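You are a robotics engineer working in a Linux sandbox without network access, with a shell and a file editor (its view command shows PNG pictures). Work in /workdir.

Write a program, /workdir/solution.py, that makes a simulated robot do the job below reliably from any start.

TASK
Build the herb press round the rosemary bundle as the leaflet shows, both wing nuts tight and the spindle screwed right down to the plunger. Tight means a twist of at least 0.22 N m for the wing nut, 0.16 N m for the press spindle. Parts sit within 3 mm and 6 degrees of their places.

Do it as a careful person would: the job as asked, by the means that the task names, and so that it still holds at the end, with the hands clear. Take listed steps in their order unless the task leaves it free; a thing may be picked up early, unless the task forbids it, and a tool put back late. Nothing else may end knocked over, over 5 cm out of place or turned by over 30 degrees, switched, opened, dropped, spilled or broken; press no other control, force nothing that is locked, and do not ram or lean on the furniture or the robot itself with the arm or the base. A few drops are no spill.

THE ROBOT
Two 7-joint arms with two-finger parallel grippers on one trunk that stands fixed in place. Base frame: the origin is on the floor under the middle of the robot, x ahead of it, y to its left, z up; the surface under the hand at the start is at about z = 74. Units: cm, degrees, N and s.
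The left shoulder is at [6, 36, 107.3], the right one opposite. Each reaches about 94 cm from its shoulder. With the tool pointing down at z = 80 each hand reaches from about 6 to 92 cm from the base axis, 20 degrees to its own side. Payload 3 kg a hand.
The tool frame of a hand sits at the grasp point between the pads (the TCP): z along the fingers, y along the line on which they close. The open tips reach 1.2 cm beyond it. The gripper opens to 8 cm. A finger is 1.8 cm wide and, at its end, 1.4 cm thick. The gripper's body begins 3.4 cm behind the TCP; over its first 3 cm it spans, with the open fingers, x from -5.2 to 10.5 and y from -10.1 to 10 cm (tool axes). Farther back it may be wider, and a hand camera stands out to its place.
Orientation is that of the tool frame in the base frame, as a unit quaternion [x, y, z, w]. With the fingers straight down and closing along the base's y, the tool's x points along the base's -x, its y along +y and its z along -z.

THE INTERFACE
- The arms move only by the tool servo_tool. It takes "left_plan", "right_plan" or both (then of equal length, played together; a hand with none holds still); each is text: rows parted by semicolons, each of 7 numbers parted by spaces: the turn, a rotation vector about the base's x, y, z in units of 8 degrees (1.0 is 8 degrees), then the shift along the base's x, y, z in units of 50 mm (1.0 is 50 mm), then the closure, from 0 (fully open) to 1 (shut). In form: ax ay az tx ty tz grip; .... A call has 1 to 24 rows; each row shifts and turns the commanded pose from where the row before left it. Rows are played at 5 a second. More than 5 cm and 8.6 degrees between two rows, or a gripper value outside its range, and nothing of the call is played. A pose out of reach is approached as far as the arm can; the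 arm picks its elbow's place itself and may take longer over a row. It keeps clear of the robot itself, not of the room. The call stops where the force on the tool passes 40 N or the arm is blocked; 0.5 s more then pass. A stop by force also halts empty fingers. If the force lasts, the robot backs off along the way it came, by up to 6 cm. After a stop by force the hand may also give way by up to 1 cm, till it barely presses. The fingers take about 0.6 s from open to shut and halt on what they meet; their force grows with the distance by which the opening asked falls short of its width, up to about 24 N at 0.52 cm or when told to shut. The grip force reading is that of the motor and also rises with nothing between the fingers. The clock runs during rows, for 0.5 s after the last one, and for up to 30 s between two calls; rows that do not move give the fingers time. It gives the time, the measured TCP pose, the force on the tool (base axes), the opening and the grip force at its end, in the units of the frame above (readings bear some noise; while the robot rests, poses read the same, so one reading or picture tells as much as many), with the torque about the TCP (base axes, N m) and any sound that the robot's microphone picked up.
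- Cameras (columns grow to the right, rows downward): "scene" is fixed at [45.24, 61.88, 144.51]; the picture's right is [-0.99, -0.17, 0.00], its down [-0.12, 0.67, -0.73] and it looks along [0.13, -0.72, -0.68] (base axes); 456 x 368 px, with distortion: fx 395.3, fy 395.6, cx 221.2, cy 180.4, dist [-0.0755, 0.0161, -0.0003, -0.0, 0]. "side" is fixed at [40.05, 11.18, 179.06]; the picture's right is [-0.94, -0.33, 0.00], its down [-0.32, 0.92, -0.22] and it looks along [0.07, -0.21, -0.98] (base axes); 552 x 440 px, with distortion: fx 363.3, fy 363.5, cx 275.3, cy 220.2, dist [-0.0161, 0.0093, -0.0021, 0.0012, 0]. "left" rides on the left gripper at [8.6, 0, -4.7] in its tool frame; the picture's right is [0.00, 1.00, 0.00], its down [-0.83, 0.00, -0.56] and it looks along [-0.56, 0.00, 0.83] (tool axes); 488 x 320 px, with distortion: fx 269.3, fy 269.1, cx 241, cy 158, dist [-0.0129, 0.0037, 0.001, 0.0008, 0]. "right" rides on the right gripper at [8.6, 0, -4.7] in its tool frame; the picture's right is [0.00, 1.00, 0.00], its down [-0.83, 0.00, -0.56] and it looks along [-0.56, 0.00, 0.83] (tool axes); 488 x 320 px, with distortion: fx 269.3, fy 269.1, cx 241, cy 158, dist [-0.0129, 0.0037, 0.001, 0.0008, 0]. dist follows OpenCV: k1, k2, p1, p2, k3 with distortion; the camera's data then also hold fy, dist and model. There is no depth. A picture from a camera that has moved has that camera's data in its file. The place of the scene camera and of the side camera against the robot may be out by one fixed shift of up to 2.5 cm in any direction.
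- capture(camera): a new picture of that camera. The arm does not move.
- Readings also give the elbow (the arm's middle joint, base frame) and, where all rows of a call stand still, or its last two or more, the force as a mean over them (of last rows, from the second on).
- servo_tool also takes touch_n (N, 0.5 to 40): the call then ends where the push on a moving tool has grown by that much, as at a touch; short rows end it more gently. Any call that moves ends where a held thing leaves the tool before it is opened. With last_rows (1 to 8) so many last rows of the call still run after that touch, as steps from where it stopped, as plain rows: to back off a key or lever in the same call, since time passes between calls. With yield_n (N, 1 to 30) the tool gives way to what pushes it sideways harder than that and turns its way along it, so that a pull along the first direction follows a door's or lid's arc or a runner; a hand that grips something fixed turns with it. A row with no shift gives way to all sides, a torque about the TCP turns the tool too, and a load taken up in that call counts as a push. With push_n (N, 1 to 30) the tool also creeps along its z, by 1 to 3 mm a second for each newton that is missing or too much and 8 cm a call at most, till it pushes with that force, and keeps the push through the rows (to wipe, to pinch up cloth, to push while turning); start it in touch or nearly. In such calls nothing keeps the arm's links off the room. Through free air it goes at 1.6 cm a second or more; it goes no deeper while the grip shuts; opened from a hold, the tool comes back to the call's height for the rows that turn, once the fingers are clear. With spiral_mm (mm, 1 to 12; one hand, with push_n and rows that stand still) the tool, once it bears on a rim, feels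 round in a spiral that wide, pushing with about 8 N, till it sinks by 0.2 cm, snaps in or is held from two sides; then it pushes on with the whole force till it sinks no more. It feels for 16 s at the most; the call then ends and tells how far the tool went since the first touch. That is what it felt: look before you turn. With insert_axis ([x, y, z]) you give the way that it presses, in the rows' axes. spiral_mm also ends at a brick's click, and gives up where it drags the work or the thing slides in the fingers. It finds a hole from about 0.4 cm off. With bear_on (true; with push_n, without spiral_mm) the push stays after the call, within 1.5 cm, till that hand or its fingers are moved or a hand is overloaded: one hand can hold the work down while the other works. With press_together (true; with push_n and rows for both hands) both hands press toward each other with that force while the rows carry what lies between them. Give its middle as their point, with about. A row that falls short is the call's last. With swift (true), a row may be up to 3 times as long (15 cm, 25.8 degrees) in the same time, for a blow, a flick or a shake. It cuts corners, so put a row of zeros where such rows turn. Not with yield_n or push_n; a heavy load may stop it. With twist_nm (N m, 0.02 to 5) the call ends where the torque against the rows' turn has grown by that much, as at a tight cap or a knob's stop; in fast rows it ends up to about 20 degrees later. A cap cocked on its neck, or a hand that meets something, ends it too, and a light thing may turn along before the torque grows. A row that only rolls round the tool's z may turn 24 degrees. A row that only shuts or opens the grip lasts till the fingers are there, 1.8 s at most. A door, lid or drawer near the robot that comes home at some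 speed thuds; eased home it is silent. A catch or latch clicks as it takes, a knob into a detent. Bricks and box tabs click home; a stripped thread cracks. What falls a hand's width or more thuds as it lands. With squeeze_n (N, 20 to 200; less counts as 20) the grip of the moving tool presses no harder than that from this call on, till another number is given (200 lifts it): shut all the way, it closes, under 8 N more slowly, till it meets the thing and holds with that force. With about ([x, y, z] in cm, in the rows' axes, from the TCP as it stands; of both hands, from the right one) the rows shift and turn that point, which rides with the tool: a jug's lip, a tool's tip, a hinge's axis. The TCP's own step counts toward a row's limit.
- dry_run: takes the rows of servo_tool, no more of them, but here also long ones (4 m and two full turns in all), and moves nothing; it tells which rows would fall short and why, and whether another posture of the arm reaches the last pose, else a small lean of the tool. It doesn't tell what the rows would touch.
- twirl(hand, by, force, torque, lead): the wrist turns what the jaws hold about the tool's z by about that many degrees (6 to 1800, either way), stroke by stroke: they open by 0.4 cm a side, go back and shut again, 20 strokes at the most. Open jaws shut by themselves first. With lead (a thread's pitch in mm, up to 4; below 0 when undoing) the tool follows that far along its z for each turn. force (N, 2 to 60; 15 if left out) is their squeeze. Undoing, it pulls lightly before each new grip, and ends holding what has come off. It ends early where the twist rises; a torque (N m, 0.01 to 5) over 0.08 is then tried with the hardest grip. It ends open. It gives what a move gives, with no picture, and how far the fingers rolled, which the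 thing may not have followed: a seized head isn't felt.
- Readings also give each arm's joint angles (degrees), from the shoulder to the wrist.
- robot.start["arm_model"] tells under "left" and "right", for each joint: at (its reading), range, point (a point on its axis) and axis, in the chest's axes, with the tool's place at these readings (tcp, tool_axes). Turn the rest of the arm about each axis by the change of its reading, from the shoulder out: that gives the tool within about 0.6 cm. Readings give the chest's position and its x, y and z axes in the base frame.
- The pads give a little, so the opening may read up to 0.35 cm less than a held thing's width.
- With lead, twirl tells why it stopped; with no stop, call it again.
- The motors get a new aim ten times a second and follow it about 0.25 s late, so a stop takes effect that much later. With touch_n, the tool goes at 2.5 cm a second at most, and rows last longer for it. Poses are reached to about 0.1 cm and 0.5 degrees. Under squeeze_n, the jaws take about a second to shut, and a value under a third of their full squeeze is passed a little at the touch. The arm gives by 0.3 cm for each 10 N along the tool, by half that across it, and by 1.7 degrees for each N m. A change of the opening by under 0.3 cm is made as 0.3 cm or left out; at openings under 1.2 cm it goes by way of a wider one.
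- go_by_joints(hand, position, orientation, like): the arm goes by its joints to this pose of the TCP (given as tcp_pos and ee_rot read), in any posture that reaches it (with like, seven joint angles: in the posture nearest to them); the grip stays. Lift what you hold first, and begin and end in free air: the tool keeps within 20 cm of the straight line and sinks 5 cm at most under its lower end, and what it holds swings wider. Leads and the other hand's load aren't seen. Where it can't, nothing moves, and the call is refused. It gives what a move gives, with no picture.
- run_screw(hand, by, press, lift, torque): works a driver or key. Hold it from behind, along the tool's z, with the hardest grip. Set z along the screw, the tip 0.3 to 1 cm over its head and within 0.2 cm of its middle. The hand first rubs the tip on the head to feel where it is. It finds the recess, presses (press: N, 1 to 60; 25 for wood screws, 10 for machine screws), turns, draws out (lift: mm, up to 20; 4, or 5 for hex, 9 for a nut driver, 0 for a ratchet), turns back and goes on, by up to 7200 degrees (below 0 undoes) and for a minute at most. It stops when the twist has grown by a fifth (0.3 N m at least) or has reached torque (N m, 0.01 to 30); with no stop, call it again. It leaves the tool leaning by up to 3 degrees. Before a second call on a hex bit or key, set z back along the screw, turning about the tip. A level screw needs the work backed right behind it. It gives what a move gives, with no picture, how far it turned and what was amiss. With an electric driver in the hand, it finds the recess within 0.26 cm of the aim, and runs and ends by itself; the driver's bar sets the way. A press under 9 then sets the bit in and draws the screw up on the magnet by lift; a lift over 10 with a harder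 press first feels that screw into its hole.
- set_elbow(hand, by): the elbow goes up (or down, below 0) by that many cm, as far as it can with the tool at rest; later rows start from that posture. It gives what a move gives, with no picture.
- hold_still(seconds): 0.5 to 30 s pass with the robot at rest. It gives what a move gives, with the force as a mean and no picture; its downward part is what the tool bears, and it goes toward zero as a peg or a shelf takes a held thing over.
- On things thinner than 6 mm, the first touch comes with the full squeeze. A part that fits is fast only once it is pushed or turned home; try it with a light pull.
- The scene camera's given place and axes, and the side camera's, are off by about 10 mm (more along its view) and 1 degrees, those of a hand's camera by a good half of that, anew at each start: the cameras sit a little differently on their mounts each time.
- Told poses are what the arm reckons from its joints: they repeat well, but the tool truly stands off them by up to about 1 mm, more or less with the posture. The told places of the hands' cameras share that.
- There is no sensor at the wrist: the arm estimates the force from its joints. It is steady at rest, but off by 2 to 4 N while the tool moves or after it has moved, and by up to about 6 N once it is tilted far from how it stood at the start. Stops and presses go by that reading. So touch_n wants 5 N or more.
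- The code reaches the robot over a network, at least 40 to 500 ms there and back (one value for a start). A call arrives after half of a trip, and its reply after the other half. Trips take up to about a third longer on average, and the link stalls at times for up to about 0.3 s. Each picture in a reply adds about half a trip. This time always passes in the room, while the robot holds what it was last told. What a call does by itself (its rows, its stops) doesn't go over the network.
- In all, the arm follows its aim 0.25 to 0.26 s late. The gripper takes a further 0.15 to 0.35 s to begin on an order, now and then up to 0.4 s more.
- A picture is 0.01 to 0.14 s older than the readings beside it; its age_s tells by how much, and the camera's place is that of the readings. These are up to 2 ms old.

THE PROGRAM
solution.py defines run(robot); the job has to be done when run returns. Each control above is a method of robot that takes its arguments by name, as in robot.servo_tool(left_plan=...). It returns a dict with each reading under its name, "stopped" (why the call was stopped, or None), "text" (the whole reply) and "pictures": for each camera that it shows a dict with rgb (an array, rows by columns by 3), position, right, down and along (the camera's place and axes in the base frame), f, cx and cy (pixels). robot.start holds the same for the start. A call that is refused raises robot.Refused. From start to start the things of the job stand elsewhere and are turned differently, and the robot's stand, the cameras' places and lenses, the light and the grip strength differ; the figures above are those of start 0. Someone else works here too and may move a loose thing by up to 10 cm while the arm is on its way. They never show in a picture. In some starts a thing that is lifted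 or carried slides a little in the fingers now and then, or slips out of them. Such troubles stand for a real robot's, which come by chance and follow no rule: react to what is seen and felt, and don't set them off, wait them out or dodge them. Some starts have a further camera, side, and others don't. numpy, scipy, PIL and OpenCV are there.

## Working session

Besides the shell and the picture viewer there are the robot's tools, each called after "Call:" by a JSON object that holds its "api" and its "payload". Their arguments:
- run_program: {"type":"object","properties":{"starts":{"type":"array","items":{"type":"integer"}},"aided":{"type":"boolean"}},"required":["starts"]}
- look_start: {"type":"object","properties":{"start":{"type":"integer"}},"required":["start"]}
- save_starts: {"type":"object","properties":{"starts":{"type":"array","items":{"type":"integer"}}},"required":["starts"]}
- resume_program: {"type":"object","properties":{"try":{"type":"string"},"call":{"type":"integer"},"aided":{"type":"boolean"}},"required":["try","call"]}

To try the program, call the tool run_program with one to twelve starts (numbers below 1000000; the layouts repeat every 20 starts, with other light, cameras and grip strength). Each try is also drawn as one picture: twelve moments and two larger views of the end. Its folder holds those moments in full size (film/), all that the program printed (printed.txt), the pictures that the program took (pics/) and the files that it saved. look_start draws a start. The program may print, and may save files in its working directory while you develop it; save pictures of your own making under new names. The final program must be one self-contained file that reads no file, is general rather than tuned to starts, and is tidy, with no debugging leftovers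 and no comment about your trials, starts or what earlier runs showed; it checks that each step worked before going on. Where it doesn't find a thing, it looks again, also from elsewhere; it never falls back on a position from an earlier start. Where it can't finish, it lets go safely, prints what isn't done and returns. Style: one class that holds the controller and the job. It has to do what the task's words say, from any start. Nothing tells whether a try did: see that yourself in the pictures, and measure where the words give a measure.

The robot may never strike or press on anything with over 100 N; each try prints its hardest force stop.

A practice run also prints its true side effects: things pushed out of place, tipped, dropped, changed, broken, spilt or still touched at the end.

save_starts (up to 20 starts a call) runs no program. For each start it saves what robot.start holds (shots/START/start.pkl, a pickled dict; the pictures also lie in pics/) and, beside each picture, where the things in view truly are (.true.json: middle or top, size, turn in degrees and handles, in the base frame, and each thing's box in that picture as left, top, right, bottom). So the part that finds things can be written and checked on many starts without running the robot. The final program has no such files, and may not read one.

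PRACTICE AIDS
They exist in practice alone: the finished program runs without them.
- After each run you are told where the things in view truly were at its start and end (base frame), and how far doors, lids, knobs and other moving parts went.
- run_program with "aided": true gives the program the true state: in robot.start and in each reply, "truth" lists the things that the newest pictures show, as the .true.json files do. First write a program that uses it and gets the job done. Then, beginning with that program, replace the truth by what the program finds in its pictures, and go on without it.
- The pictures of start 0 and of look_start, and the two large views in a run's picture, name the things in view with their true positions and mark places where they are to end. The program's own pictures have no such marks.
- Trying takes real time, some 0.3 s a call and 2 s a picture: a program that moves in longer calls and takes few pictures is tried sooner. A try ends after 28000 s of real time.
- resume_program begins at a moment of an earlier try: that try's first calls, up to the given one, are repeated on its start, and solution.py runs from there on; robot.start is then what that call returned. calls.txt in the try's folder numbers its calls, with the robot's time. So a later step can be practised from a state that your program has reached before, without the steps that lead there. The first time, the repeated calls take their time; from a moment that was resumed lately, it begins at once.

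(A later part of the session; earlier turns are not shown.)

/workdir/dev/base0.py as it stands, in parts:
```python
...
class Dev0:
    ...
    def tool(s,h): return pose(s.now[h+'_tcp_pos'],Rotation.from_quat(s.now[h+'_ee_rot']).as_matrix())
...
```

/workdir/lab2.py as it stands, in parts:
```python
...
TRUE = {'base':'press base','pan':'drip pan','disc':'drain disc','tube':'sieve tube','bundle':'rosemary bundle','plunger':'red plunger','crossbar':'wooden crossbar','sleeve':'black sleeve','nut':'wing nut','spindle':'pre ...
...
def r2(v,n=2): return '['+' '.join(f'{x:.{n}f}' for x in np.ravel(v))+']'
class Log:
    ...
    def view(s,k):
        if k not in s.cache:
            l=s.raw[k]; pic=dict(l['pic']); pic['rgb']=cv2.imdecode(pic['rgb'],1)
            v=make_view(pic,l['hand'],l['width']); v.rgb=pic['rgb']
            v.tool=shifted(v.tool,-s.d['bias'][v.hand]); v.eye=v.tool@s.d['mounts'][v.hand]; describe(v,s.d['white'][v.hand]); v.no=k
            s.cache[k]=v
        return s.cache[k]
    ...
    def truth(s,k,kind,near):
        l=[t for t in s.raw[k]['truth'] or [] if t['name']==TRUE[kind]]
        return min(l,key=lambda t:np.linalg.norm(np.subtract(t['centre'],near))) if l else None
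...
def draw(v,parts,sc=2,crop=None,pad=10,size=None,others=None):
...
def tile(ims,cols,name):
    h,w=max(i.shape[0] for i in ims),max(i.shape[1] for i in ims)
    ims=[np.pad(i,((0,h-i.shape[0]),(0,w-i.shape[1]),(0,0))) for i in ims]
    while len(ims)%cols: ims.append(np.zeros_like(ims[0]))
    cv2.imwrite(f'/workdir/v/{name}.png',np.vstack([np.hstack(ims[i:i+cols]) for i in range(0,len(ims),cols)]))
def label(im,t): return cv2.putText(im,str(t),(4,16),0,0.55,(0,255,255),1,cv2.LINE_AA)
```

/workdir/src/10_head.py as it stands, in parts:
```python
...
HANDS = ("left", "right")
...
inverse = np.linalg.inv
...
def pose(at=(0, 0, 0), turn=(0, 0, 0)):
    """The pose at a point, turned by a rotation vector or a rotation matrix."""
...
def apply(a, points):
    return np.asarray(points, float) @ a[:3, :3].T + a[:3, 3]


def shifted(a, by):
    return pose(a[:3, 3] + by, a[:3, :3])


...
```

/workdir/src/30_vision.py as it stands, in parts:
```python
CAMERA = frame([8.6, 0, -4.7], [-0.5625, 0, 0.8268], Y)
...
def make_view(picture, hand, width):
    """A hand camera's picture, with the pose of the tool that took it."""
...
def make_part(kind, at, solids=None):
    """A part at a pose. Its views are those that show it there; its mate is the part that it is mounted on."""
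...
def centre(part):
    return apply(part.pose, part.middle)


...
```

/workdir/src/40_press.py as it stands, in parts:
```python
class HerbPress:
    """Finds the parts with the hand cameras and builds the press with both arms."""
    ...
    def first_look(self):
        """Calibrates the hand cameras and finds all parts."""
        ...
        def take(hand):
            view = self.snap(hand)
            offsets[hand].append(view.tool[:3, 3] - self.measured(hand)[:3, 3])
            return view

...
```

```bash
cd /workdir && cat dev/log.py lg.py lab2.py ed.py build.py
```

```text
import re, pickle, time, traceback, functools
LOG = Record(f=None, depth=0, views=[], truth={}, t0=time.time(), tag='')
TRUE = {'base':'press base','pan':'drip pan','disc':'drain disc','tube':'sieve tube','bundle':'rosemary bundle','plunger':'red plunger','crossbar':'wooden crossbar','sleeve':'black sleeve','nut':'wing nut','spindle':'press spindle'}
def P(*a):
    LOG.f.write('  '*LOG.depth+' '.join(str(x) for x in a)+'\n'); LOG.f.flush()
def r2(v,n=2): return '['+' '.join(f'{x:.{n}f}' for x in np.ravel(v))+']'
def err(part):
    l=LOG.truth.get(TRUE.get(part.kind),[])
    s=f'{part.kind} {r2(centre(part))} tilt {angle_between(part.pose[:3,2],Z):.1f} sc {part.score:.2f}'
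    if not l: return s
    t=min(l,key=lambda t:np.linalg.norm(centre(part)-t['centre']))
    return s+f" ERR {r2(centre(part)-t['centre'])} ttilt {t['tilt']} yaw {bearing(part.pose[:,0]):.0f}/{t['yaw']:.0f}"
def tl(h,T):
    l,y=swing_twist(T); return f'{h[0]} {r2(T[:3,3],1)} lean {np.linalg.norm(l):.0f} roll {wrist_roll(h,T)[0]:.0f} str {stretch(h,T):.0f}'
def brief(x):
    if isinstance(x,Record):
        if hasattr(x,'kind'): return err(x)
        if hasattr(x,'grip') and hasattr(x,'tool'): return f'way({tl(x.hand,x.tool)} glean {x.grip.lean} at {r2(x.grip.tool[:3,3],1)} cost {x.cost:.1f})'
        if hasattr(x,'mate'): return f'on {x.mate.kind} {r2(x.offset[:3,3],1)}'
        if hasattr(x,'image'): return f'view{x.no}'
        return '.'
    if isinstance(x,np.ndarray): return r2(x[:3,3]) if x.shape==(4,4) else r2(x)
    if isinstance(x,list): return f'list{len(x)}'
    if isinstance(x,(float,np.floating)): return f'{x:.2f}'
    if isinstance(x,tuple): return ''
    return str(x)
def wrap_method(name,enter=True):
    f=getattr(HerbPress,name)
    @functools.wraps(f)
    def g(self,*a,**k):
        if enter: P(f'> {name}',*[brief(x) for x in a],f't={self.now["time_s"]} n={LOG.n}')
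        LOG.depth+=1
        try: r=f(self,*a,**k)
        finally: LOG.depth-=1
        extra=''
        if name in('confirm','find','let_go','screw_down') and hasattr(a[0],'kind'): extra=err(a[0])
        if name=='measure_load': extra=err(self.load.part)+f' held {r2(self.load.held[:3,3])} ax {r2(self.load.held[:3,2])} x {r2(self.load.held[:3,0])} {max(LOG.rates)}'
        if name=='stroke': extra=r2(self.load.part.pose[:3,3])
        if name=='lower': extra=f'left {self.aim[a[0]][2,3]-a[1]:.2f}'
        if name=='confirm': extra+=f' rate {LOG.rates[-1]}'
        if name=='follow_press': extra=err(self.part('base'))+f' fit {LOG.fit:.2f}'
        if name=='first_look': extra=''.join('\n    '+err(p) for p in self.parts)
        if name in('confirm','measure_load'): LOG.rates=[]
        P(f'< {name}' if enter else f'- {name} '+' '.join(brief(x) for x in a[:2]),'=',brief(r),extra)
        return r
    setattr(HerbPress,name,g)
for n in 'first_look find look_closer look_round survey grasp put insert let_go set_down install screw_down bring_base_near'.split(): wrap_method(n)
for n in 'confirm follow_press measure_load plan lower stroke wanted_shift'.split(): wrap_method(n,False)
LOG.rates=[]; LOG.n=0; LOG.fit=0
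_rate,_fit,_call,_snap,_reach=rate,fit_pose,HerbPress.call,HerbPress.snap,HerbPress.in_reach
def rate(*a,**k):
    r=_rate(*a,**k); LOG.rates.append(round(float(r),2)); return r
def fit_pose(*a,**k):
    LOG.fit=_fit(*a,**k); return LOG.fit
def note(r):
    if r.get('truth'):
        T={}
        for t in r['truth']: T.setdefault(t['name'],[]).append(t)
        LOG.truth.update(T)
def call(self,control,**k):
    r=_call(self,control,**k); LOG.n+=1; note(r)
    if control=='servo_tool':
        h='left' if 'left_plan' in k else 'right'; n=self.now
        extra=[l for l in n['text'].split('\n') if l and not re.match(r'(time_s|left_|right_|chest|truth|\w+ joints allow|\w+ hand: (played|all))',l)]
        opts={a:b for a,b in k.items() if 'plan' not in a}; rows=k[h+'_plan'].count(';')+1
        if opts or r['stopped'] or rows==1 or any('heard' in l or 'reach' in l for l in extra):
            P(f". {LOG.n} {h[0]}{rows} {opts or ''} p={n[h+'_tcp_pos']} F={n[h+'_ft_force']} M={n[h+'_moment'][2]} w={n[h+'_gripper_width']} g={n[h+'_finger_force']} q7={n[h+'_joint angles'][6]}",'STOP' if r['stopped'] else '',' | '.join(extra).replace("the commanded pose now lies on the row's line, as far along as the tool got",'')[:330])
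    return r
def snap(self,hand):
    v=_snap(self,hand); v.no=len(LOG.views)
    LOG.views.append(dict(pic={k:(cv2.imencode('.png',x)[1] if k=='rgb' else x) for k,x in self.now['pictures'][hand].items()},hand=hand,width=self.width(hand),truth=self.now.get('truth'),n=LOG.n,t=self.now['time_s'],
        parts=[(p.kind,p.pose.copy(),p.mate is not None) for p in self.parts],held=self.load and (self.load.part.kind,self.load.held.copy())))
    return v
def in_reach(self,hand,*tools):
    r=_reach(self,hand,*tools); LOG.n+=1
    if not r: P('  unreachable',tl(hand,tools[-1]))
    return r
HerbPress.call,HerbPress.snap,HerbPress.in_reach=call,snap,in_reach
_init=HerbPress.__init__
def init(self,robot): _init(self,robot); LOG.press=self
HerbPress.__init__=init
_run=run
def run(robot):
    LOG.f=open('out.txt','w'); note(robot.start)
    try: _run(robot)
    except Exception: P(traceback.format_exc()); print('CRASH',traceback.format_exc()[-300:])
    finally:
        s=LOG.press; P('end',s.now['time_s'],'real',round(time.time()-LOG.t0),s.done)
        print('t',s.now['time_s'],'real',round(time.time()-LOG.t0))
        pickle.dump(dict(views=LOG.views,bias=s.bias,mounts=s.mounts,white=s.white,leaflet=s.leaflet,parts=[(p.kind,p.pose,p.mate is not None) for p in s.parts]),open('log.pkl','wb'))
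import sys,re
run=sys.argv[1]; a=sys.argv[2] if len(sys.argv)>2 else ''; n=int(sys.argv[3]) if len(sys.argv)>3 else 10**6
import glob
L=open(sorted(glob.glob(f'runs/{run}'))[-1]+'/out.txt').read().split('\n')
on=not a; last=''; k=0
for l in L:
    if a and re.search(a,l): on=True
    if not on: continue
    s=l.strip()
    if re.match(r'< (put|grasp|insert) = True|< (let_go|install|set_down|look_round|survey)|> (look_round|survey|let_go)',s): continue
    if s.startswith('- confirm'): s='- confirm '+s[s.index('view'):]
    if s.startswith('- plan'): s='- plan '+s[s.index('list'):]
    if s.startswith('> grasp'): s='> grasp '+s[s.index(' t='):]
    if s.startswith('- follow_press'): s='- follow '+s[s.index('ERR') if 'ERR' in s else s.index('base'):]
    s=re.sub(r'stops so far[^|]*','',s).replace('the force on the tool changed by as much as was asked','touch').replace(' (right hand)','').replace(' (left hand)','')
    if re.match(r'\. \d+ [lr]1  p',s) and 'heard' not in s and 'STOP' not in s and '-v' not in sys.argv: continue
    if s==last: continue
    last=s; print(' '*((len(l)-len(l.lstrip()))//2)+s[:230]); k+=1
    if k>=n: break
import pickle,glob,sys,os,time
for f in sorted(glob.glob('/workdir/src/*.py')): exec(compile(open(f).read(),f,'exec'))
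TRUE = {'base':'press base','pan':'drip pan','disc':'drain disc','tube':'sieve tube','bundle':'rosemary bundle','plunger':'red plunger','crossbar':'wooden crossbar','sleeve':'black sleeve','nut':'wing nut','spindle':'press spindle'}
np.set_printoptions(precision=2,suppress=True,linewidth=200)
def r2(v,n=2): return '['+' '.join(f'{x:.{n}f}' for x in np.ravel(v))+']'
class Log:
    def __init__(s,run):
        s.dir=sorted(glob.glob(f'/workdir/runs/{run}'))[-1]
        s.d=pickle.load(open(s.dir+'/log.pkl','rb')); s.raw=s.d['views']; s.cache={}
    def view(s,k):
        if k not in s.cache:
            l=s.raw[k]; pic=dict(l['pic']); pic['rgb']=cv2.imdecode(pic['rgb'],1)
            v=make_view(pic,l['hand'],l['width']); v.rgb=pic['rgb']
            v.tool=shifted(v.tool,-s.d['bias'][v.hand]); v.eye=v.tool@s.d['mounts'][v.hand]; describe(v,s.d['white'][v.hand]); v.no=k
            s.cache[k]=v
        return s.cache[k]
    def parts(s,k):
        out=[make_part(kind,p.copy()) for kind,p,m in s.raw[k]['parts']]
        for p,(_,_,m) in zip(out,s.raw[k]['parts']): p.score=1.0; p.mate=out[0] if m else None
        return out
    def truth(s,k,kind,near):
        l=[t for t in s.raw[k]['truth'] or [] if t['name']==TRUE[kind]]
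        return min(l,key=lambda t:np.linalg.norm(np.subtract(t['centre'],near))) if l else None
    def press(s,k):
        class R: start={'left_tcp_pos':[45,48,104],'right_tcp_pos':[45,-48,104],'left_ee_rot':[0,1,0,0],'right_ee_rot':[0,1,0,0]}
        p=HerbPress(R()); p.parts=s.parts(k); p.leaflet=s.d['leaflet']; p.mounts=s.d['mounts']; p.in_reach=lambda *a:True; p.working=s.raw[k]['hand']
        return p
def draw(v,parts,sc=2,crop=None,pad=10,size=None,others=None):
    im=cv2.resize((255*(v.rgb[:,:,::-1]/255.)**0.75).astype(np.uint8),None,fx=sc,fy=sc,interpolation=cv2.INTER_CUBIC); U=[]
    for p in parts:
        e=visible_edges(v,p,parts if others is None else others)
        if not len(e[0]): continue
        m=match_edges(v,p.pose,*e,1)
        if crop is None or p is crop: U.append(m.pixels)
        for u,o,w in zip(m.pixels,m.offset,m.met):
            cv2.circle(im,tuple(np.round(((u+.5)*sc-.5)*4).astype(int)),4,(0,255,0) if w>0.3 else (0,0,255),-1,cv2.LINE_AA,2)
    if crop is not None and U:
        U=np.vstack(U); c=(U.min(0)+U.max(0))/2; r=(U.max(0)-U.min(0)).max()/2+pad
        im=cv2.getRectSubPix(im,(int(2*r*sc),)*2,tuple(c*sc))
    if size: im=cv2.resize(im,(size,size),interpolation=cv2.INTER_AREA)
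    return im[::-1,::-1].copy()
def tile(ims,cols,name):
    h,w=max(i.shape[0] for i in ims),max(i.shape[1] for i in ims)
    ims=[np.pad(i,((0,h-i.shape[0]),(0,w-i.shape[1]),(0,0))) for i in ims]
    while len(ims)%cols: ims.append(np.zeros_like(ims[0]))
    cv2.imwrite(f'/workdir/v/{name}.png',np.vstack([np.hstack(ims[i:i+cols]) for i in range(0,len(ims),cols)]))
def label(im,t): return cv2.putText(im,str(t),(4,16),0,0.55,(0,255,255),1,cv2.LINE_AA)
def sub(path, *pairs):
    s=open(path).read()
    for a,b in pairs:
        assert s.count(a)==1,(path,a,s.count(a))
        s=s.replace(a,b)
    open(path,'w').write(s)
def method(path,name,text):
    import re
    s=open(path).read()
    m=re.search(r'^( *)def '+name+r'\(.*?(?=^\1(def |# |class )|^(def |[A-Z_]+[ ,])|\Z)',s,re.S|re.M); assert m,name
    old=m.group(0); tail=old[len(old.rstrip('\n')):]
    s=s[:m.start()]+(text.strip('\n')+tail if text.strip() else '')+s[m.end():]
    open(path,'w').write(s)
import sys,glob
parts=sys.argv[1:]
out=''
for p in parts:
    for f in sorted(glob.glob(p)): out+=open(f).read()
open('solution.py','w').write(out)
compile(out,'solution.py','exec')
```

```bash
cd /workdir && python build.py 'src/*.py' dev/log.py
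```

```text
(no output)
```

Call:
{"api": "run_program", "payload": {"starts": [101,103,106,107,108,109,110,112,113,116,117,119], "aided": true}}

```text
start 101: the simulator could not run this start; take another

start 103: the simulator could not run this start; take another

start 106: the program ran to its end; ended at 1221 s after 579 calls; force stops 0; side effects: none; picture: runs/018_start106/film.png
truly, at the start (base frame, cm): press base middle [71.8, -2.2, 81.5], turned 108.0 degrees; drip pan middle [57.2, 23.2, 76.4], turned 96.0 degrees; drain disc middle [53.4, 40.1, 75.7], turned -138.0 degrees; sieve tube middle [54.3, 12.6, 77.5], turned -79.0 degrees; rosemary bundle middle [79.1, 30.3, 77.3], turned 176.0 degrees; red plunger middle [79.1, 19.4, 76.5], turned -163.0 degrees; wooden crossbar middle [59.4, -37.8, 75.7], turned 115.0 degrees; black sleeve middle [75.5, -22.1, 80.3], turned -80.0 degrees; black sleeve middle [76.7, -29.0, 80.3], turned -80.0 degrees; wing nut middle [62.1, -22.3, 75.6], turned -58.0 degrees; wing nut middle [67.6, -32.1, 75.9], turned -80.0 degrees; press spindle middle [69.8, -40.8, 76.4], turned 114.0 degrees; parts board middle [69.1, 26.7, 74.4], turned -89.0 degrees; parts board middle [70.2, -32.2, 76.1], turned -80.0 degrees; leaflet middle [103.1, -3.1, 87.3], turned -80.0 degrees
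truly, at the end (base frame, cm): press base middle [71.8, -2.2, 81.5], turned 108.0 degrees; drip pan middle [71.9, -2.2, 77.2], turned 108.0 degrees; drain disc middle [71.9, -2.2, 77.0], turned -143.0 degrees; sieve tube middle [71.9, -2.2, 80.2], turned -114.0 degrees; rosemary bundle middle [71.9, -2.3, 79.7], turned -166.0 degrees; red plunger middle [71.9, -2.2, 83.9], turned -147.0 degrees; wooden crossbar middle [71.9, -2.3, 87.5], turned 108.0 degrees; black sleeve middle [69.4, 5.2, 81.1], turned -80.0 degrees; black sleeve middle [74.2, -9.6, 81.1], turned -80.0 degrees; wing nut middle [74.2, -9.6, 89.1], turned 102.0 degrees; wing nut middle [69.4, 5.2, 89.1], turned -74.0 degrees; press spindle middle [71.9, -2.3, 89.8], turned 175.0 degrees; parts board middle [70.3, -32.0, 76.1], turned -80.0 degrees; parts board middle [69.1, 26.7, 74.4], turned -89.0 degrees
Not done: no hand can get at the spindle. In place so far: drip pan, drain disc, sieve tube, rosemary bundle, plunger, sleeve, sleeve, crossbar, wing nut, wing nut.
t 1220.4 real 4012

start 107: the simulator could not run this start; take another

start 108: the simulator could not run this start; take another

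start 109: the simulator could not run this start; take another

start 110: the simulator could not run this start; take another

start 112: the simulator could not run this start; take another

start 113: the simulator could not run this start; take another

start 116: the program ran to its end; ended at 1164 s after 565 calls; force stops 0; side effects: press spindle on the floor; picture: runs/018_start116/film.png
truly, at the start (base frame, cm): press base middle [68.8, 1.9, 81.5], turned -27.0 degrees; drip pan middle [59.2, 20.5, 76.4], turned -2.0 degrees; drain disc middle [55.7, 43.4, 75.8], turned 166.0 degrees; sieve tube middle [73.3, 43.8, 77.8], turned 30.0 degrees; rosemary bundle middle [70.6, 26.9, 77.3], turned -53.0 degrees; red plunger middle [74.7, 17.5, 76.2], turned -12.0 degrees; wooden crossbar middle [49.6, -16.2, 75.5], turned -97.0 degrees; black sleeve middle [72.6, -18.1, 80.3], turned -97.0 degrees; black sleeve middle [71.6, -25.0, 80.3], turned -97.0 degrees; wing nut middle [63.9, -18.2, 75.6], turned 70.0 degrees; wing nut middle [59.9, -32.0, 75.6], turned 118.0 degrees; press spindle middle [68.8, -36.6, 76.4], turned 144.0 degrees; parts board middle [64.4, -26.1, 76.1], turned -97.0 degrees; parts board middle [64.2, 32.9, 74.4], turned -94.0 degrees
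truly, at the end (base frame, cm): 
Not done: no hand can get at the spindle. In place so far: drip pan, drain disc, sieve tube, rosemary bundle, plunger, sleeve, sleeve, crossbar, wing nut, wing nut.
t 1164.2 real 3630

start 117: the simulator could not run this start; take another

start 119: the simulator could not run this start; take another
```

```bash
cd /workdir && ls runs | tail -15; for d in runs/018_*; do echo $d; ls $d | tr '\n' ' '; echo; done; free -g; nproc
```

```text
017_start2
017_start4
017_start7
018_start101
018_start103
018_start106
018_start107
018_start108
018_start109
018_start110
018_start112
018_start113
018_start116
018_start117
018_start119
runs/018_start101
out.txt pics printed.txt solution.py 
runs/018_start103
out.txt pics printed.txt solution.py 
runs/018_start106
calls.txt film film.png log.pkl out.txt pics printed.txt solution.py 
runs/018_start107
out.txt pics printed.txt solution.py 
runs/018_start108
out.txt pics printed.txt solution.py 
runs/018_start109
out.txt pics printed.txt solution.py 
runs/018_start110
out.txt pics printed.txt solution.py 
runs/018_start112
out.txt pics printed.txt solution.py 
runs/018_start113
out.txt pics printed.txt solution.py 
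runs/018_start116
calls.txt film film.png log.pkl out.txt pics printed.txt solution.py 
runs/018_start117
out.txt pics printed.txt solution.py 
runs/018_start119
out.txt pics printed.txt solution.py 
               total        used        free      shared  buff/cache   available
Mem:               3           0           3           0           0           3
Swap:              0           0           0
2
```

```bash
cd /workdir && for d in runs/018_*; do echo "== $d $(stat -c %y $d/out.txt | cut -c12-19) lines $(wc -l < $d/out.txt)"; grep -E '> (install)' $d/out.txt | tail -1 | cut -c1-160; tail -1 $d/out.txt | cut -c1-200; cat $d/printed.txt | tail -2; done; cat /sys/fs/cgroup/memory.max /sys/fs/cgroup/memory.peak /sys/fs/cgroup/memory.events 2>/dev/null; dmesg 2>/dev/null | tail -5
```

```text
== runs/018_start101 05:56:58 lines 5
  < survey = list16 
== runs/018_start103 05:57:12 lines 5
  < survey = list16 
== runs/018_start106 07:03:34 lines 670
> install spindle [69.84 -40.77 76.32] tilt 75.4 sc 0.77 ERR [-0.26 -0.37 0.02] ttilt 75 yaw 17/70 on crossbar [0.0 0.0 1.6] t=958.9 n=464
end 1220.4 real 4012 ['drip pan', 'drain disc', 'sieve tube', 'rosemary bundle', 'plunger', 'sleeve', 'sleeve', 'crossbar', 'wing nut', 'wing nut']
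Not done: no hand can get at the spindle. In place so far: drip pan, drain disc, sieve tube, rosemary bundle, plunger, sleeve, sleeve, crossbar, wing nut, wing nut.
t 1220.4 real 4012
== runs/018_start107 05:57:11 lines 5
  < survey = list16 
== runs/018_start108 05:57:37 lines 5
  < survey = list16 
== runs/018_start109 05:57:10 lines 5
  < survey = list16 
== runs/018_start110 05:57:00 lines 5
  < survey = list16 
== runs/018_start112 05:56:49 lines 5
  < survey = list16 
== runs/018_start113 05:56:47 lines 5
  < survey = list16 
== runs/018_start116 06:57:12 lines 691
> install spindle [68.75 -36.79 76.37] tilt 76.1 sc 0.81 ERR [-0.15 -0.09 -0.03] ttilt 75 yaw 123/145 on crossbar [0.0 0.0 1.6] t=1026.6 n=499
end 1164.2 real 3630 ['drip pan', 'drain disc', 'sieve tube', 'rosemary bundle', 'plunger', 'sleeve', 'sleeve', 'crossbar', 'wing nut', 'wing nut']
Not done: no hand can get at the spindle. In place so far: drip pan, drain disc, sieve tube, rosemary bundle, plunger, sleeve, sleeve, crossbar, wing nut, wing nut.
t 1164.2 real 3630
== runs/018_start117 05:57:13 lines 5
  < survey = list16 
== runs/018_start119 05:57:32 lines 5
  < survey = list16 
```

```bash
cd /workdir && python lg.py 018_start106 'install spindle' 200 | cut -c1-220
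```

```text
> install spindle [69.84 -40.77 76.32] tilt 75.4 sc 0.77 ERR [-0.26 -0.37 0.02] ttilt 75 yaw 17/70 on crossbar [0.0 0.0 1.6] t=958.9 n=464
 > find spindle [69.84 -40.77 76.32] tilt 75.4 sc 0.77 ERR [-0.26 -0.37 0.02] ttilt 75 yaw 17/70 t=958.9 n=464
  > look_closer spindle [69.84 -40.77 76.32] tilt 75.4 sc 0.77 ERR [-0.26 -0.37 0.02] ttilt 75 yaw 17/70 list13 t=958.9 n=464
   - follow ERR [0.01 0.09 -0.05] ttilt 0 yaw 108/108 fit 0.71
  < look_closer = spindle [70.03 -40.37 76.29] tilt 75.8 sc 0.80 ERR [-0.07 0.03 -0.01] ttilt 75 yaw 31/70
 < find = None spindle [70.03 -40.37 76.29] tilt 75.8 sc 1.00 ERR [-0.07 0.03 -0.01] ttilt 75 yaw 31/70
   unreachable r [71.3 -2.3 90.8] lean 90 roll 118 str 53
 - plan list10 = way(r [69.3 -39.0 76.4] lean 14 roll 66 str 54 glean 90 at [0.5 0.0 2.6] cost 3.9)
 > grasp  t=976.9 n=474
  - confirm view103 = True spindle [70.01 -40.37 76.31] tilt 75.7 sc 1.00 ERR [-0.09 0.03 0.01] ttilt 75 yaw 31/70 rate 0.81
  . 478 r9 {'touch_n': 9} p=[69.35, -39.08, 79.51] F=[-3.3, 0.5, 2.1] M=0.14 w=3.63 g=0.0 q7=-79.8 STOP stopped in row 5: touch;
 < grasp = False
 > find spindle [70.01 -40.37 76.31] tilt 75.7 sc 0.00 ERR [-0.09 0.03 0.01] ttilt 75 yaw 31/70 t=991.3 n=479
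  > look_closer spindle [70.01 -40.37 76.31] tilt 75.7 sc 0.00 ERR [-0.09 0.03 0.01] ttilt 75 yaw 31/70 list13 t=991.3 n=479
   - follow ERR [-0.01 0.14 -0.05] ttilt 0 yaw 109/108 fit 0.70
  < look_closer = spindle [70.01 -40.37 76.31] tilt 75.9 sc 0.80 ERR [-0.09 0.03 0.01] ttilt 75 yaw 30/70
 < find = None spindle [70.01 -40.37 76.31] tilt 75.9 sc 1.00 ERR [-0.09 0.03 0.01] ttilt 75 yaw 30/70
   unreachable r [71.3 -2.2 90.8] lean 90 roll 124 str 53
 - plan list10 = way(r [69.3 -39.0 76.4] lean 14 roll 67 str 54 glean 90 at [0.5 0.0 2.6] cost 3.8)
 > grasp  t=1005.9 n=489
  - confirm view107 = True spindle [70.00 -40.38 76.32] tilt 75.8 sc 1.00 ERR [-0.10 0.02 0.02] ttilt 75 yaw 31/70 rate 0.8
  . 493 r9 {'touch_n': 9} p=[69.36, -38.93, 79.41] F=[-3.0, 0.2, 0.5] M=0.09 w=3.65 g=0.0 q7=-80.0 STOP stopped in row 6: touch;
 < grasp = False
 > find spindle [70.00 -40.38 76.32] tilt 75.8 sc 0.00 ERR [-0.20 0.02 0.02] ttilt 75 yaw 31/70 t=1019.3 n=494
  > look_closer spindle [70.00 -40.38 76.32] tilt 75.8 sc 0.00 ERR [-0.20 0.02 0.02] ttilt 75 yaw 31/70 list13 t=1019.3 n=494
   - follow ERR [-0.01 0.16 -0.05] ttilt 0 yaw 109/108 fit 0.70
  < look_closer = spindle [70.15 -40.36 76.30] tilt 75.6 sc 0.82 ERR [-0.05 0.04 -0.00] ttilt 75 yaw 30/70
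 < find = None spindle [70.15 -40.36 76.30] tilt 75.6 sc 1.00 ERR [-0.05 0.04 -0.00] ttilt 75 yaw 30/70
   unreachable r [71.3 -2.2 90.8] lean 90 roll 120 str 53
 - plan list8 = way(r [69.4 -38.9 76.4] lean 14 roll 66 str 54 glean 90 at [0.5 0.0 2.6] cost 4.1)
 > grasp  t=1034.1 n=504
  - confirm view111 = True spindle [70.14 -40.36 76.32] tilt 75.7 sc 1.00 ERR [-0.06 0.04 0.02] ttilt 75 yaw 31/70 rate 0.81
  . 508 r9 {'touch_n': 9} p=[69.39, -39.0, 76.46] F=[-4.5, -2.6, 1.7] M=0.22 w=2.24 g=0.0 q7=-77.3
  . 509 r1 {'squeeze_n': 200} p=[69.4, -38.99, 76.46] F=[-2.1, -1.9, 0.7] M=0.18 w=1.06 g=30.3 q7=-77.3
 - measure_load view112 = True spindle [70.11 -40.34 82.30] tilt 75.6 sc 1.00 ERR [-0.09 0.16 -0.00] ttilt 77 yaw 30/68 held [-2.60 -0.00 0.50] ax [1.00 0.00 -0.00] x [0.00 -0.97 -0.23] 0.87
 > put on crossbar [0.0 0.0 1.6] t=1049.8 n=511
   unreachable r [71.3 -2.2 90.8] lean 90 roll 120 str 53
  - measure_load view113 = True spindle [71.66 -2.08 95.00] tilt 0.5 sc 1.00 ERR [-0.04 0.02 -0.20] ttilt 1 yaw 109/171 held [-2.60 -0.00 0.50] ax [1.00 0.00 -0.00] x [0.00 -0.97 -0.23] 0.86
  - follow ERR [-0.00 -0.02 -0.05] ttilt 0 yaw 108/108 fit 0.73
  > insert right [71.30 -2.26 90.80] on crossbar [0.0 0.0 1.6] [0.00 0.00 0.00] t=1060.2 n=517
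   . 518 r5 {'touch_n': 8} p=[71.39, -2.33, 91.63] F=[-7.5, -0.8, -1.0] M=0.51 w=1.06 g=31.2 q7=-30.4
    . 519 r7 {'touch_n': 6} p=[71.35, -2.29, 90.6] F=[-8.4, -1.9, -1.4] M=0.67 w=1.06 g=31.1 q7=-30.1 STOP stopped in row 7: touch;
   - lower right 90.80 = None left -0.20
  - follow ERR [0.02 0.02 -0.05] ttilt 0 yaw 108/108 fit 0.71
  - confirm view114 = True spindle [71.67 -2.23 92.28] tilt 0.0 sc 1.00 ERR [-0.23 0.07 -0.02] ttilt 0 yaw 109/170 rate 0.89
 > screw_down spindle [71.67 -2.23 92.28] tilt 0.0 sc 1.00 ERR [-0.23 0.07 -0.02] ttilt 0 yaw 109/170 on crossbar [0.0 0.0 1.6] t=1069.8 n=523
  - plan list9 = way(r [71.7 -2.2 95.8] lean 0 roll -23 str 66 glean 0 at [0.0 0.0 7.6] cost 0.0)
  > grasp  t=1069.8 n=524
   - confirm view115 = True spindle [71.78 -2.32 92.23] tilt 0.0 sc 1.00 ERR [-0.12 -0.02 -0.07] ttilt 0 yaw 109/170 rate 0.93
   . 529 r9 {'touch_n': 9} p=[71.82, -2.33, 95.7] F=[-1.9, 0.4, 2.1] M=0.24 w=6.59 g=0.0 q7=-5.9
   . 530 r1 {'squeeze_n': 200} p=[71.79, -2.32, 95.74] F=[-1.9, 0.5, 1.9] M=0.25 w=4.54 g=30.9 q7=-5.9
   . 532 r15 {'twist_nm': 0.36} p=[71.81, -2.18, 95.6] F=[-0.4, 2.8, 0.9] M=0.02 w=4.54 g=30.7 q7=100.5
  - stroke . 360 = True [71.78 -2.32 87.98]
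   . 536 r12 {'twist_nm': 0.55} p=[71.9, -2.27, 95.31] F=[-3.7, -1.4, 3.8] M=0.09 w=4.54 g=30.5 q7=100.4
  - stroke . 360 = True [71.80 -2.28 87.64]
   . 540 r12 {'twist_nm': 0.55} p=[71.87, -2.28, 94.92] F=[-2.2, 0.8, 3.2] M=0.26 w=4.54 g=30.9 q7=100.1
  - stroke . 360 = True [71.78 -2.29 87.31]
   . 544 r12 {'twist_nm': 0.55} p=[71.88, -2.27, 94.58] F=[-2.6, 0.6, 3.4] M=0.08 w=4.54 g=30.8 q7=100.2
  - stroke . 360 = True [71.78 -2.27 86.98]
   . 548 r12 {'twist_nm': 0.55} p=[71.9, -2.33, 94.18] F=[2.0, -0.7, 5.0] M=0.13 w=4.54 g=31.0 q7=100.3
  - stroke . 360 = True [71.77 -2.27 86.64]
   . 552 r13 {'twist_nm': 0.55} p=[71.86, -2.27, 93.82] F=[-1.0, -1.4, 2.5] M=0.15 w=4.54 g=30.8 q7=99.8
  - stroke . 360 = True [71.81 -2.28 86.31]
   . 556 r24 {'twist_nm': 0.36} p=[71.84, -2.25, 93.57] F=[-1.0, 0.6, -0.5] M=0.06 w=4.54 g=30.4 q7=49.0
   . 557 r7 {'twist_nm': 0.36} p=[71.85, -2.21, 93.54] F=[0.7, 3.4, 0.0] M=0.05 w=4.54 g=31.0 q7=100.0
  - stroke . 360 = True [71.82 -2.28 85.98]
   . 561 r24 {'twist_nm': 0.36} p=[71.81, -2.21, 93.4] F=[-4.9, -1.0, 1.2] M=0.16 w=4.54 g=31.3 q7=55.0
   . 562 r6 {'twist_nm': 0.36} p=[71.84, -2.2, 93.33] F=[0.6, 2.3, 0.2] M=0.48 w=4.54 g=30.8 q7=99.3
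  - stroke . 360 = True [71.84 -2.25 85.64]
 < screw_down = True spindle [71.84 -2.25 89.74] tilt 0.0 sc 0.00 ERR [-0.06 0.05 -0.06] ttilt 0 yaw 109/175
 > find spindle [71.84 -2.25 89.74] tilt 0.0 sc 0.00 ERR [-0.06 0.05 -0.06] ttilt 0 yaw 109/175 t=1179.3 n=565
  > look_closer spindle [71.84 -2.25 89.74] tilt 0.0 sc 0.00 ERR [-0.06 0.05 -0.06] ttilt 0 yaw 109/175 list13 t=1179.3 n=565
   - follow ERR [0.09 -0.02 -0.05] ttilt 0 yaw 108/108 fit 0.62
  < look_closer = spindle [70.70 -2.70 81.25] tilt 79.3 sc 0.46 ERR [-1.20 -0.40 -8.55] ttilt 0 yaw -147/175
 < find = None spindle [70.70 -2.70 81.25] tilt 79.3 sc 1.00 ERR [-1.20 -0.40 -8.55] ttilt 0 yaw -147/175
 - plan list0 = None
end 1220.4 real 4012 ['drip pan', 'drain disc', 'sieve tube', 'rosemary bundle', 'plunger', 'sleeve', 'sleeve', 'crossbar', 'wing nut', 'wing nut']
```

View /workdir/runs/018_start116/film.png

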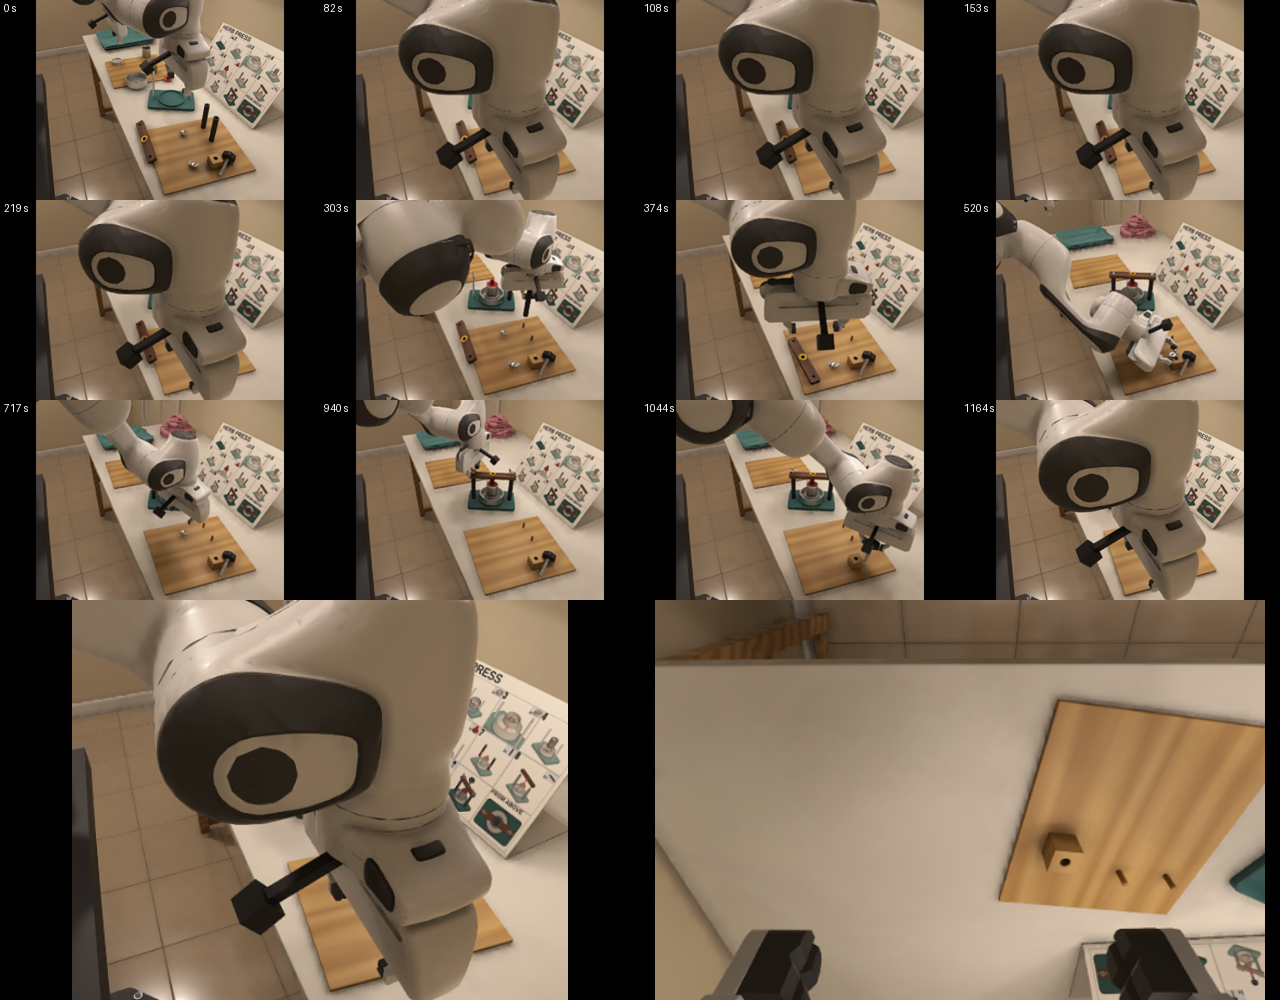

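```bash
cd /workdir && cat > t17.py <<'EOF'
from lab2 import *
ims=[]
for run,ks in (('018_start116',(105,113,114,115)),('018_start106',(112,113))):
    L=Log(run)
    for k in ks:
        v=L.view(k); kind,held=L.raw[k]['held']; p=make_part(kind,v.tool@held)
        ims.append(label(draw(v,[p],sc=1.3),f'{run} {k}'))
tile(ims,2,'a')
EOF
python t17.py
```

```text
(no output)
```

View /workdir/v/a.png

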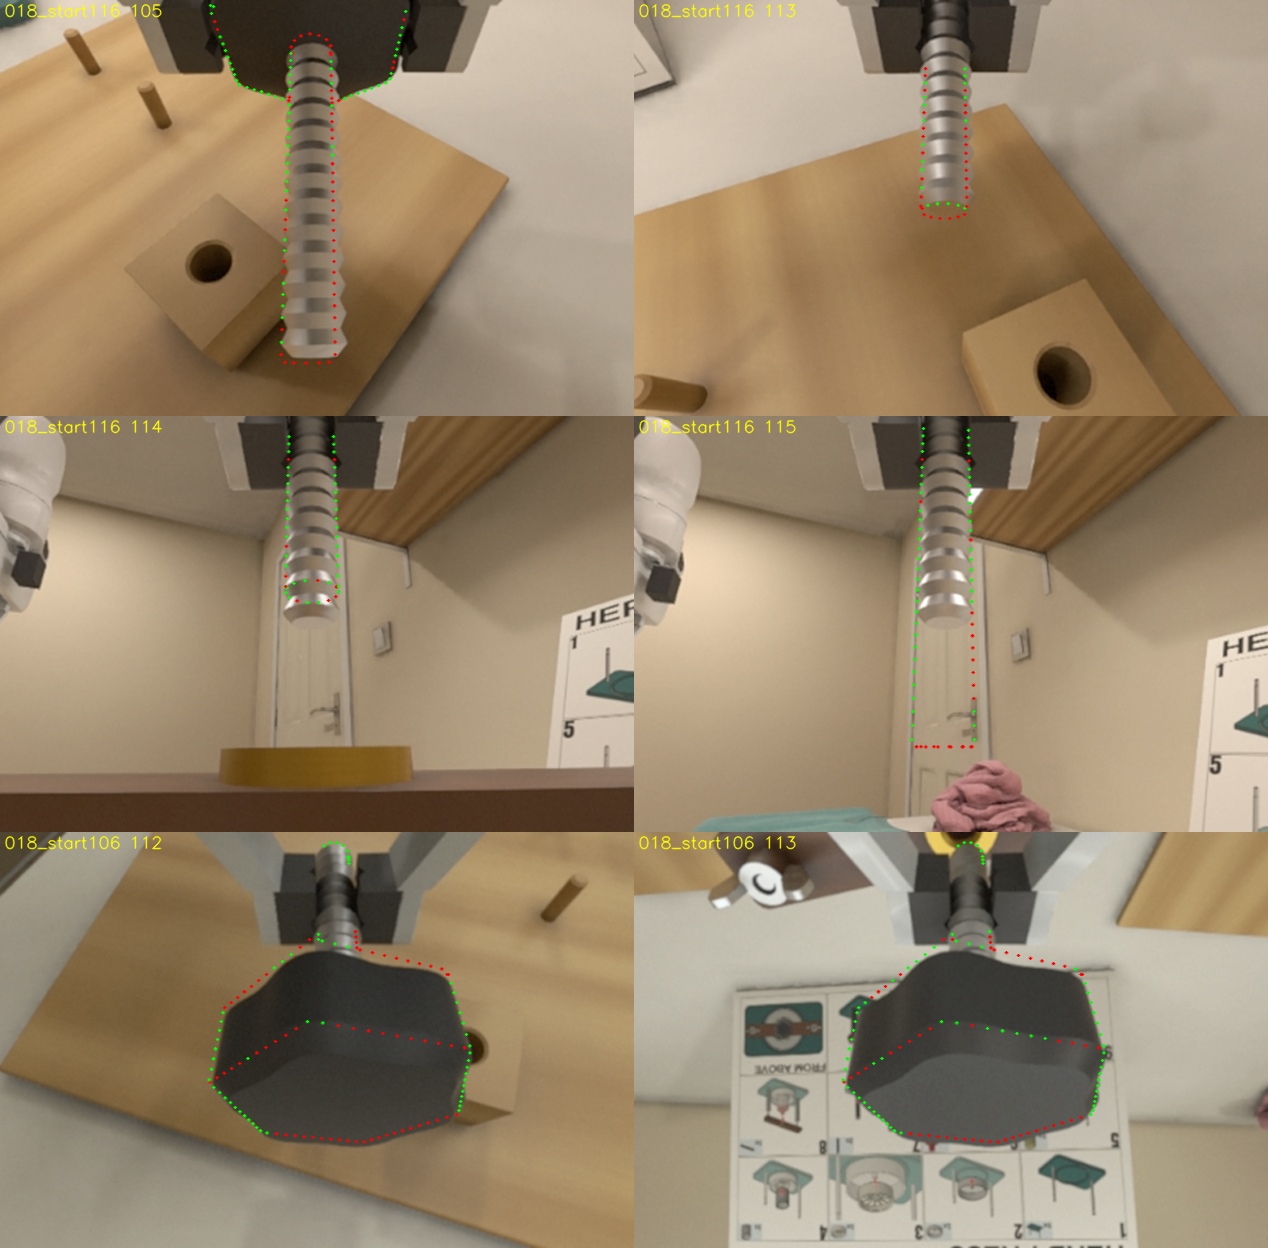

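```bash
cd /workdir && cat > t18.py <<'EOF'
from lab2 import *
for run in sys.argv[1:]:
  for d in sorted(glob.glob('runs/'+run)):
    if not os.path.exists(d+'/log.pkl'): continue
    L=Log(os.path.basename(d)); last=None; out=[]
    for k,l in enumerate(L.raw):
        if not l['held'] or not l['truth']: last=None; continue
        pic=l['pic']; axes=np.column_stack([pic['right'],pic['down'],pic['along']])
        tool=shifted(pose(pic['position'],axes)@inverse(CAMERA),-L.d['bias'][l['hand']])
        kind,held=l['held']; p=make_part(kind,tool@held); t=L.truth(k,kind,centre(p))
        if t is None: out.append(f'{kind} unseen'); continue
        c=apply(inverse(tool),t['centre']); ref=apply(held,p.middle) if last is None else last
        dd=c-ref
        if np.linalg.norm(dd)>0.3: out.append(f'{k}:{kind}{"" if last is None else "+"} {r2(dd,1)}')
        last=c
    print(os.path.basename(d),'; '.join(out))
EOF
python t18.py '016*' '017*' '018*'
```

```text
016_start0 45:sleeve+ [0.2 -0.0 -1.7]; 48:sleeve [0.1 -0.1 -3.1]; 52:sleeve [-0.2 -0.0 1.4]; 54:sleeve+ [0.2 -0.1 -0.4]
016_start2 65:nut+ [-1.0 0.2 0.2]
016_start5 36:plunger [0.1 0.1 1.0]; 53:crossbar+ [-0.1 0.0 0.3]; 62:crossbar+ [0.0 0.1 0.5]
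017_start11 61:nut+ [0.3 0.1 0.3]
017_start16 
017_start19 54:bundle+ [3.9 0.3 12.1]
017_start2 61:nut+ [0.2 0.1 0.5]
017_start4 73:nut+ [-0.1 -0.0 -0.3]
017_start7 70:crossbar+ [-0.0 -0.0 0.3]; 76:nut [0.9 -0.6 6.8]
018_start106 67:nut+ [2.3 3.5 6.9]
018_start116 
```

```bash
cd /workdir && cat > t19.py <<'EOF'
from lab2 import *
import resource
def mem(t): print(t,resource.getrusage(resource.RUSAGE_SELF).ru_maxrss//1024,'MB',round(time.process_time()-T0,1),'s')
T0=time.process_time()
L=Log(sys.argv[1]); raw=L.raw[:16]; del L.raw, L.d['views']
mem('loaded')
class R: start={'left_tcp_pos':[45,48,104],'right_tcp_pos':[45,-48,104],'left_ee_rot':[0,1,0,0],'right_ee_rot':[0,1,0,0]}
p=HerbPress(R()); it=iter(raw)
def snap(hand):
    l=next(it); pic=dict(l['pic']); pic['rgb']=cv2.imdecode(pic['rgb'],1); v=make_view(pic,l['hand'],l['width'])
    p.now[hand+'_tcp_pos']=v.tool[:3,3]-L.d['bias'][hand]; return v
p.snap=snap; p.survey=lambda take:[take(h) for _ in range(8) for h in HANDS]
p.first_look(); mem('first_look')
T=[t for l in raw for t in l['truth'] or []]
for q in p.parts:
    c=[t['centre'] for t in T if t['name']==TRUE.get(q.kind)]
    print(q.kind,round(q.score,2),r2(min((centre(q)-x for x in c),key=np.linalg.norm)) if c else '')
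EOF
python t19.py 018_start106
```

```text
loaded 119 MB 0.0 s
first_look 472 MB 59.4 s
base 0.94 [0.09 -0.03 -0.05]
left board 1.02 
right board 0.8 
pan 1.01 [0.08 -0.04 -0.00]
disc 1.07 [0.04 -0.09 -0.02]
bundle 0.89 [0.07 0.03 0.00]
plunger 1.18 [0.06 0.03 0.06]
tube 0.83 [0.07 0.05 -0.07]
sleeve 1.24 [0.08 -0.02 -0.02]
sleeve 1.24 [0.09 -0.02 -0.00]
crossbar 1.07 [0.05 -0.06 -0.02]
spindle 0.77 [0.04 0.03 -0.08]
nut 0.56 [0.06 0.01 0.07]
nut 0.47 [0.10 -0.05 -0.05]
```

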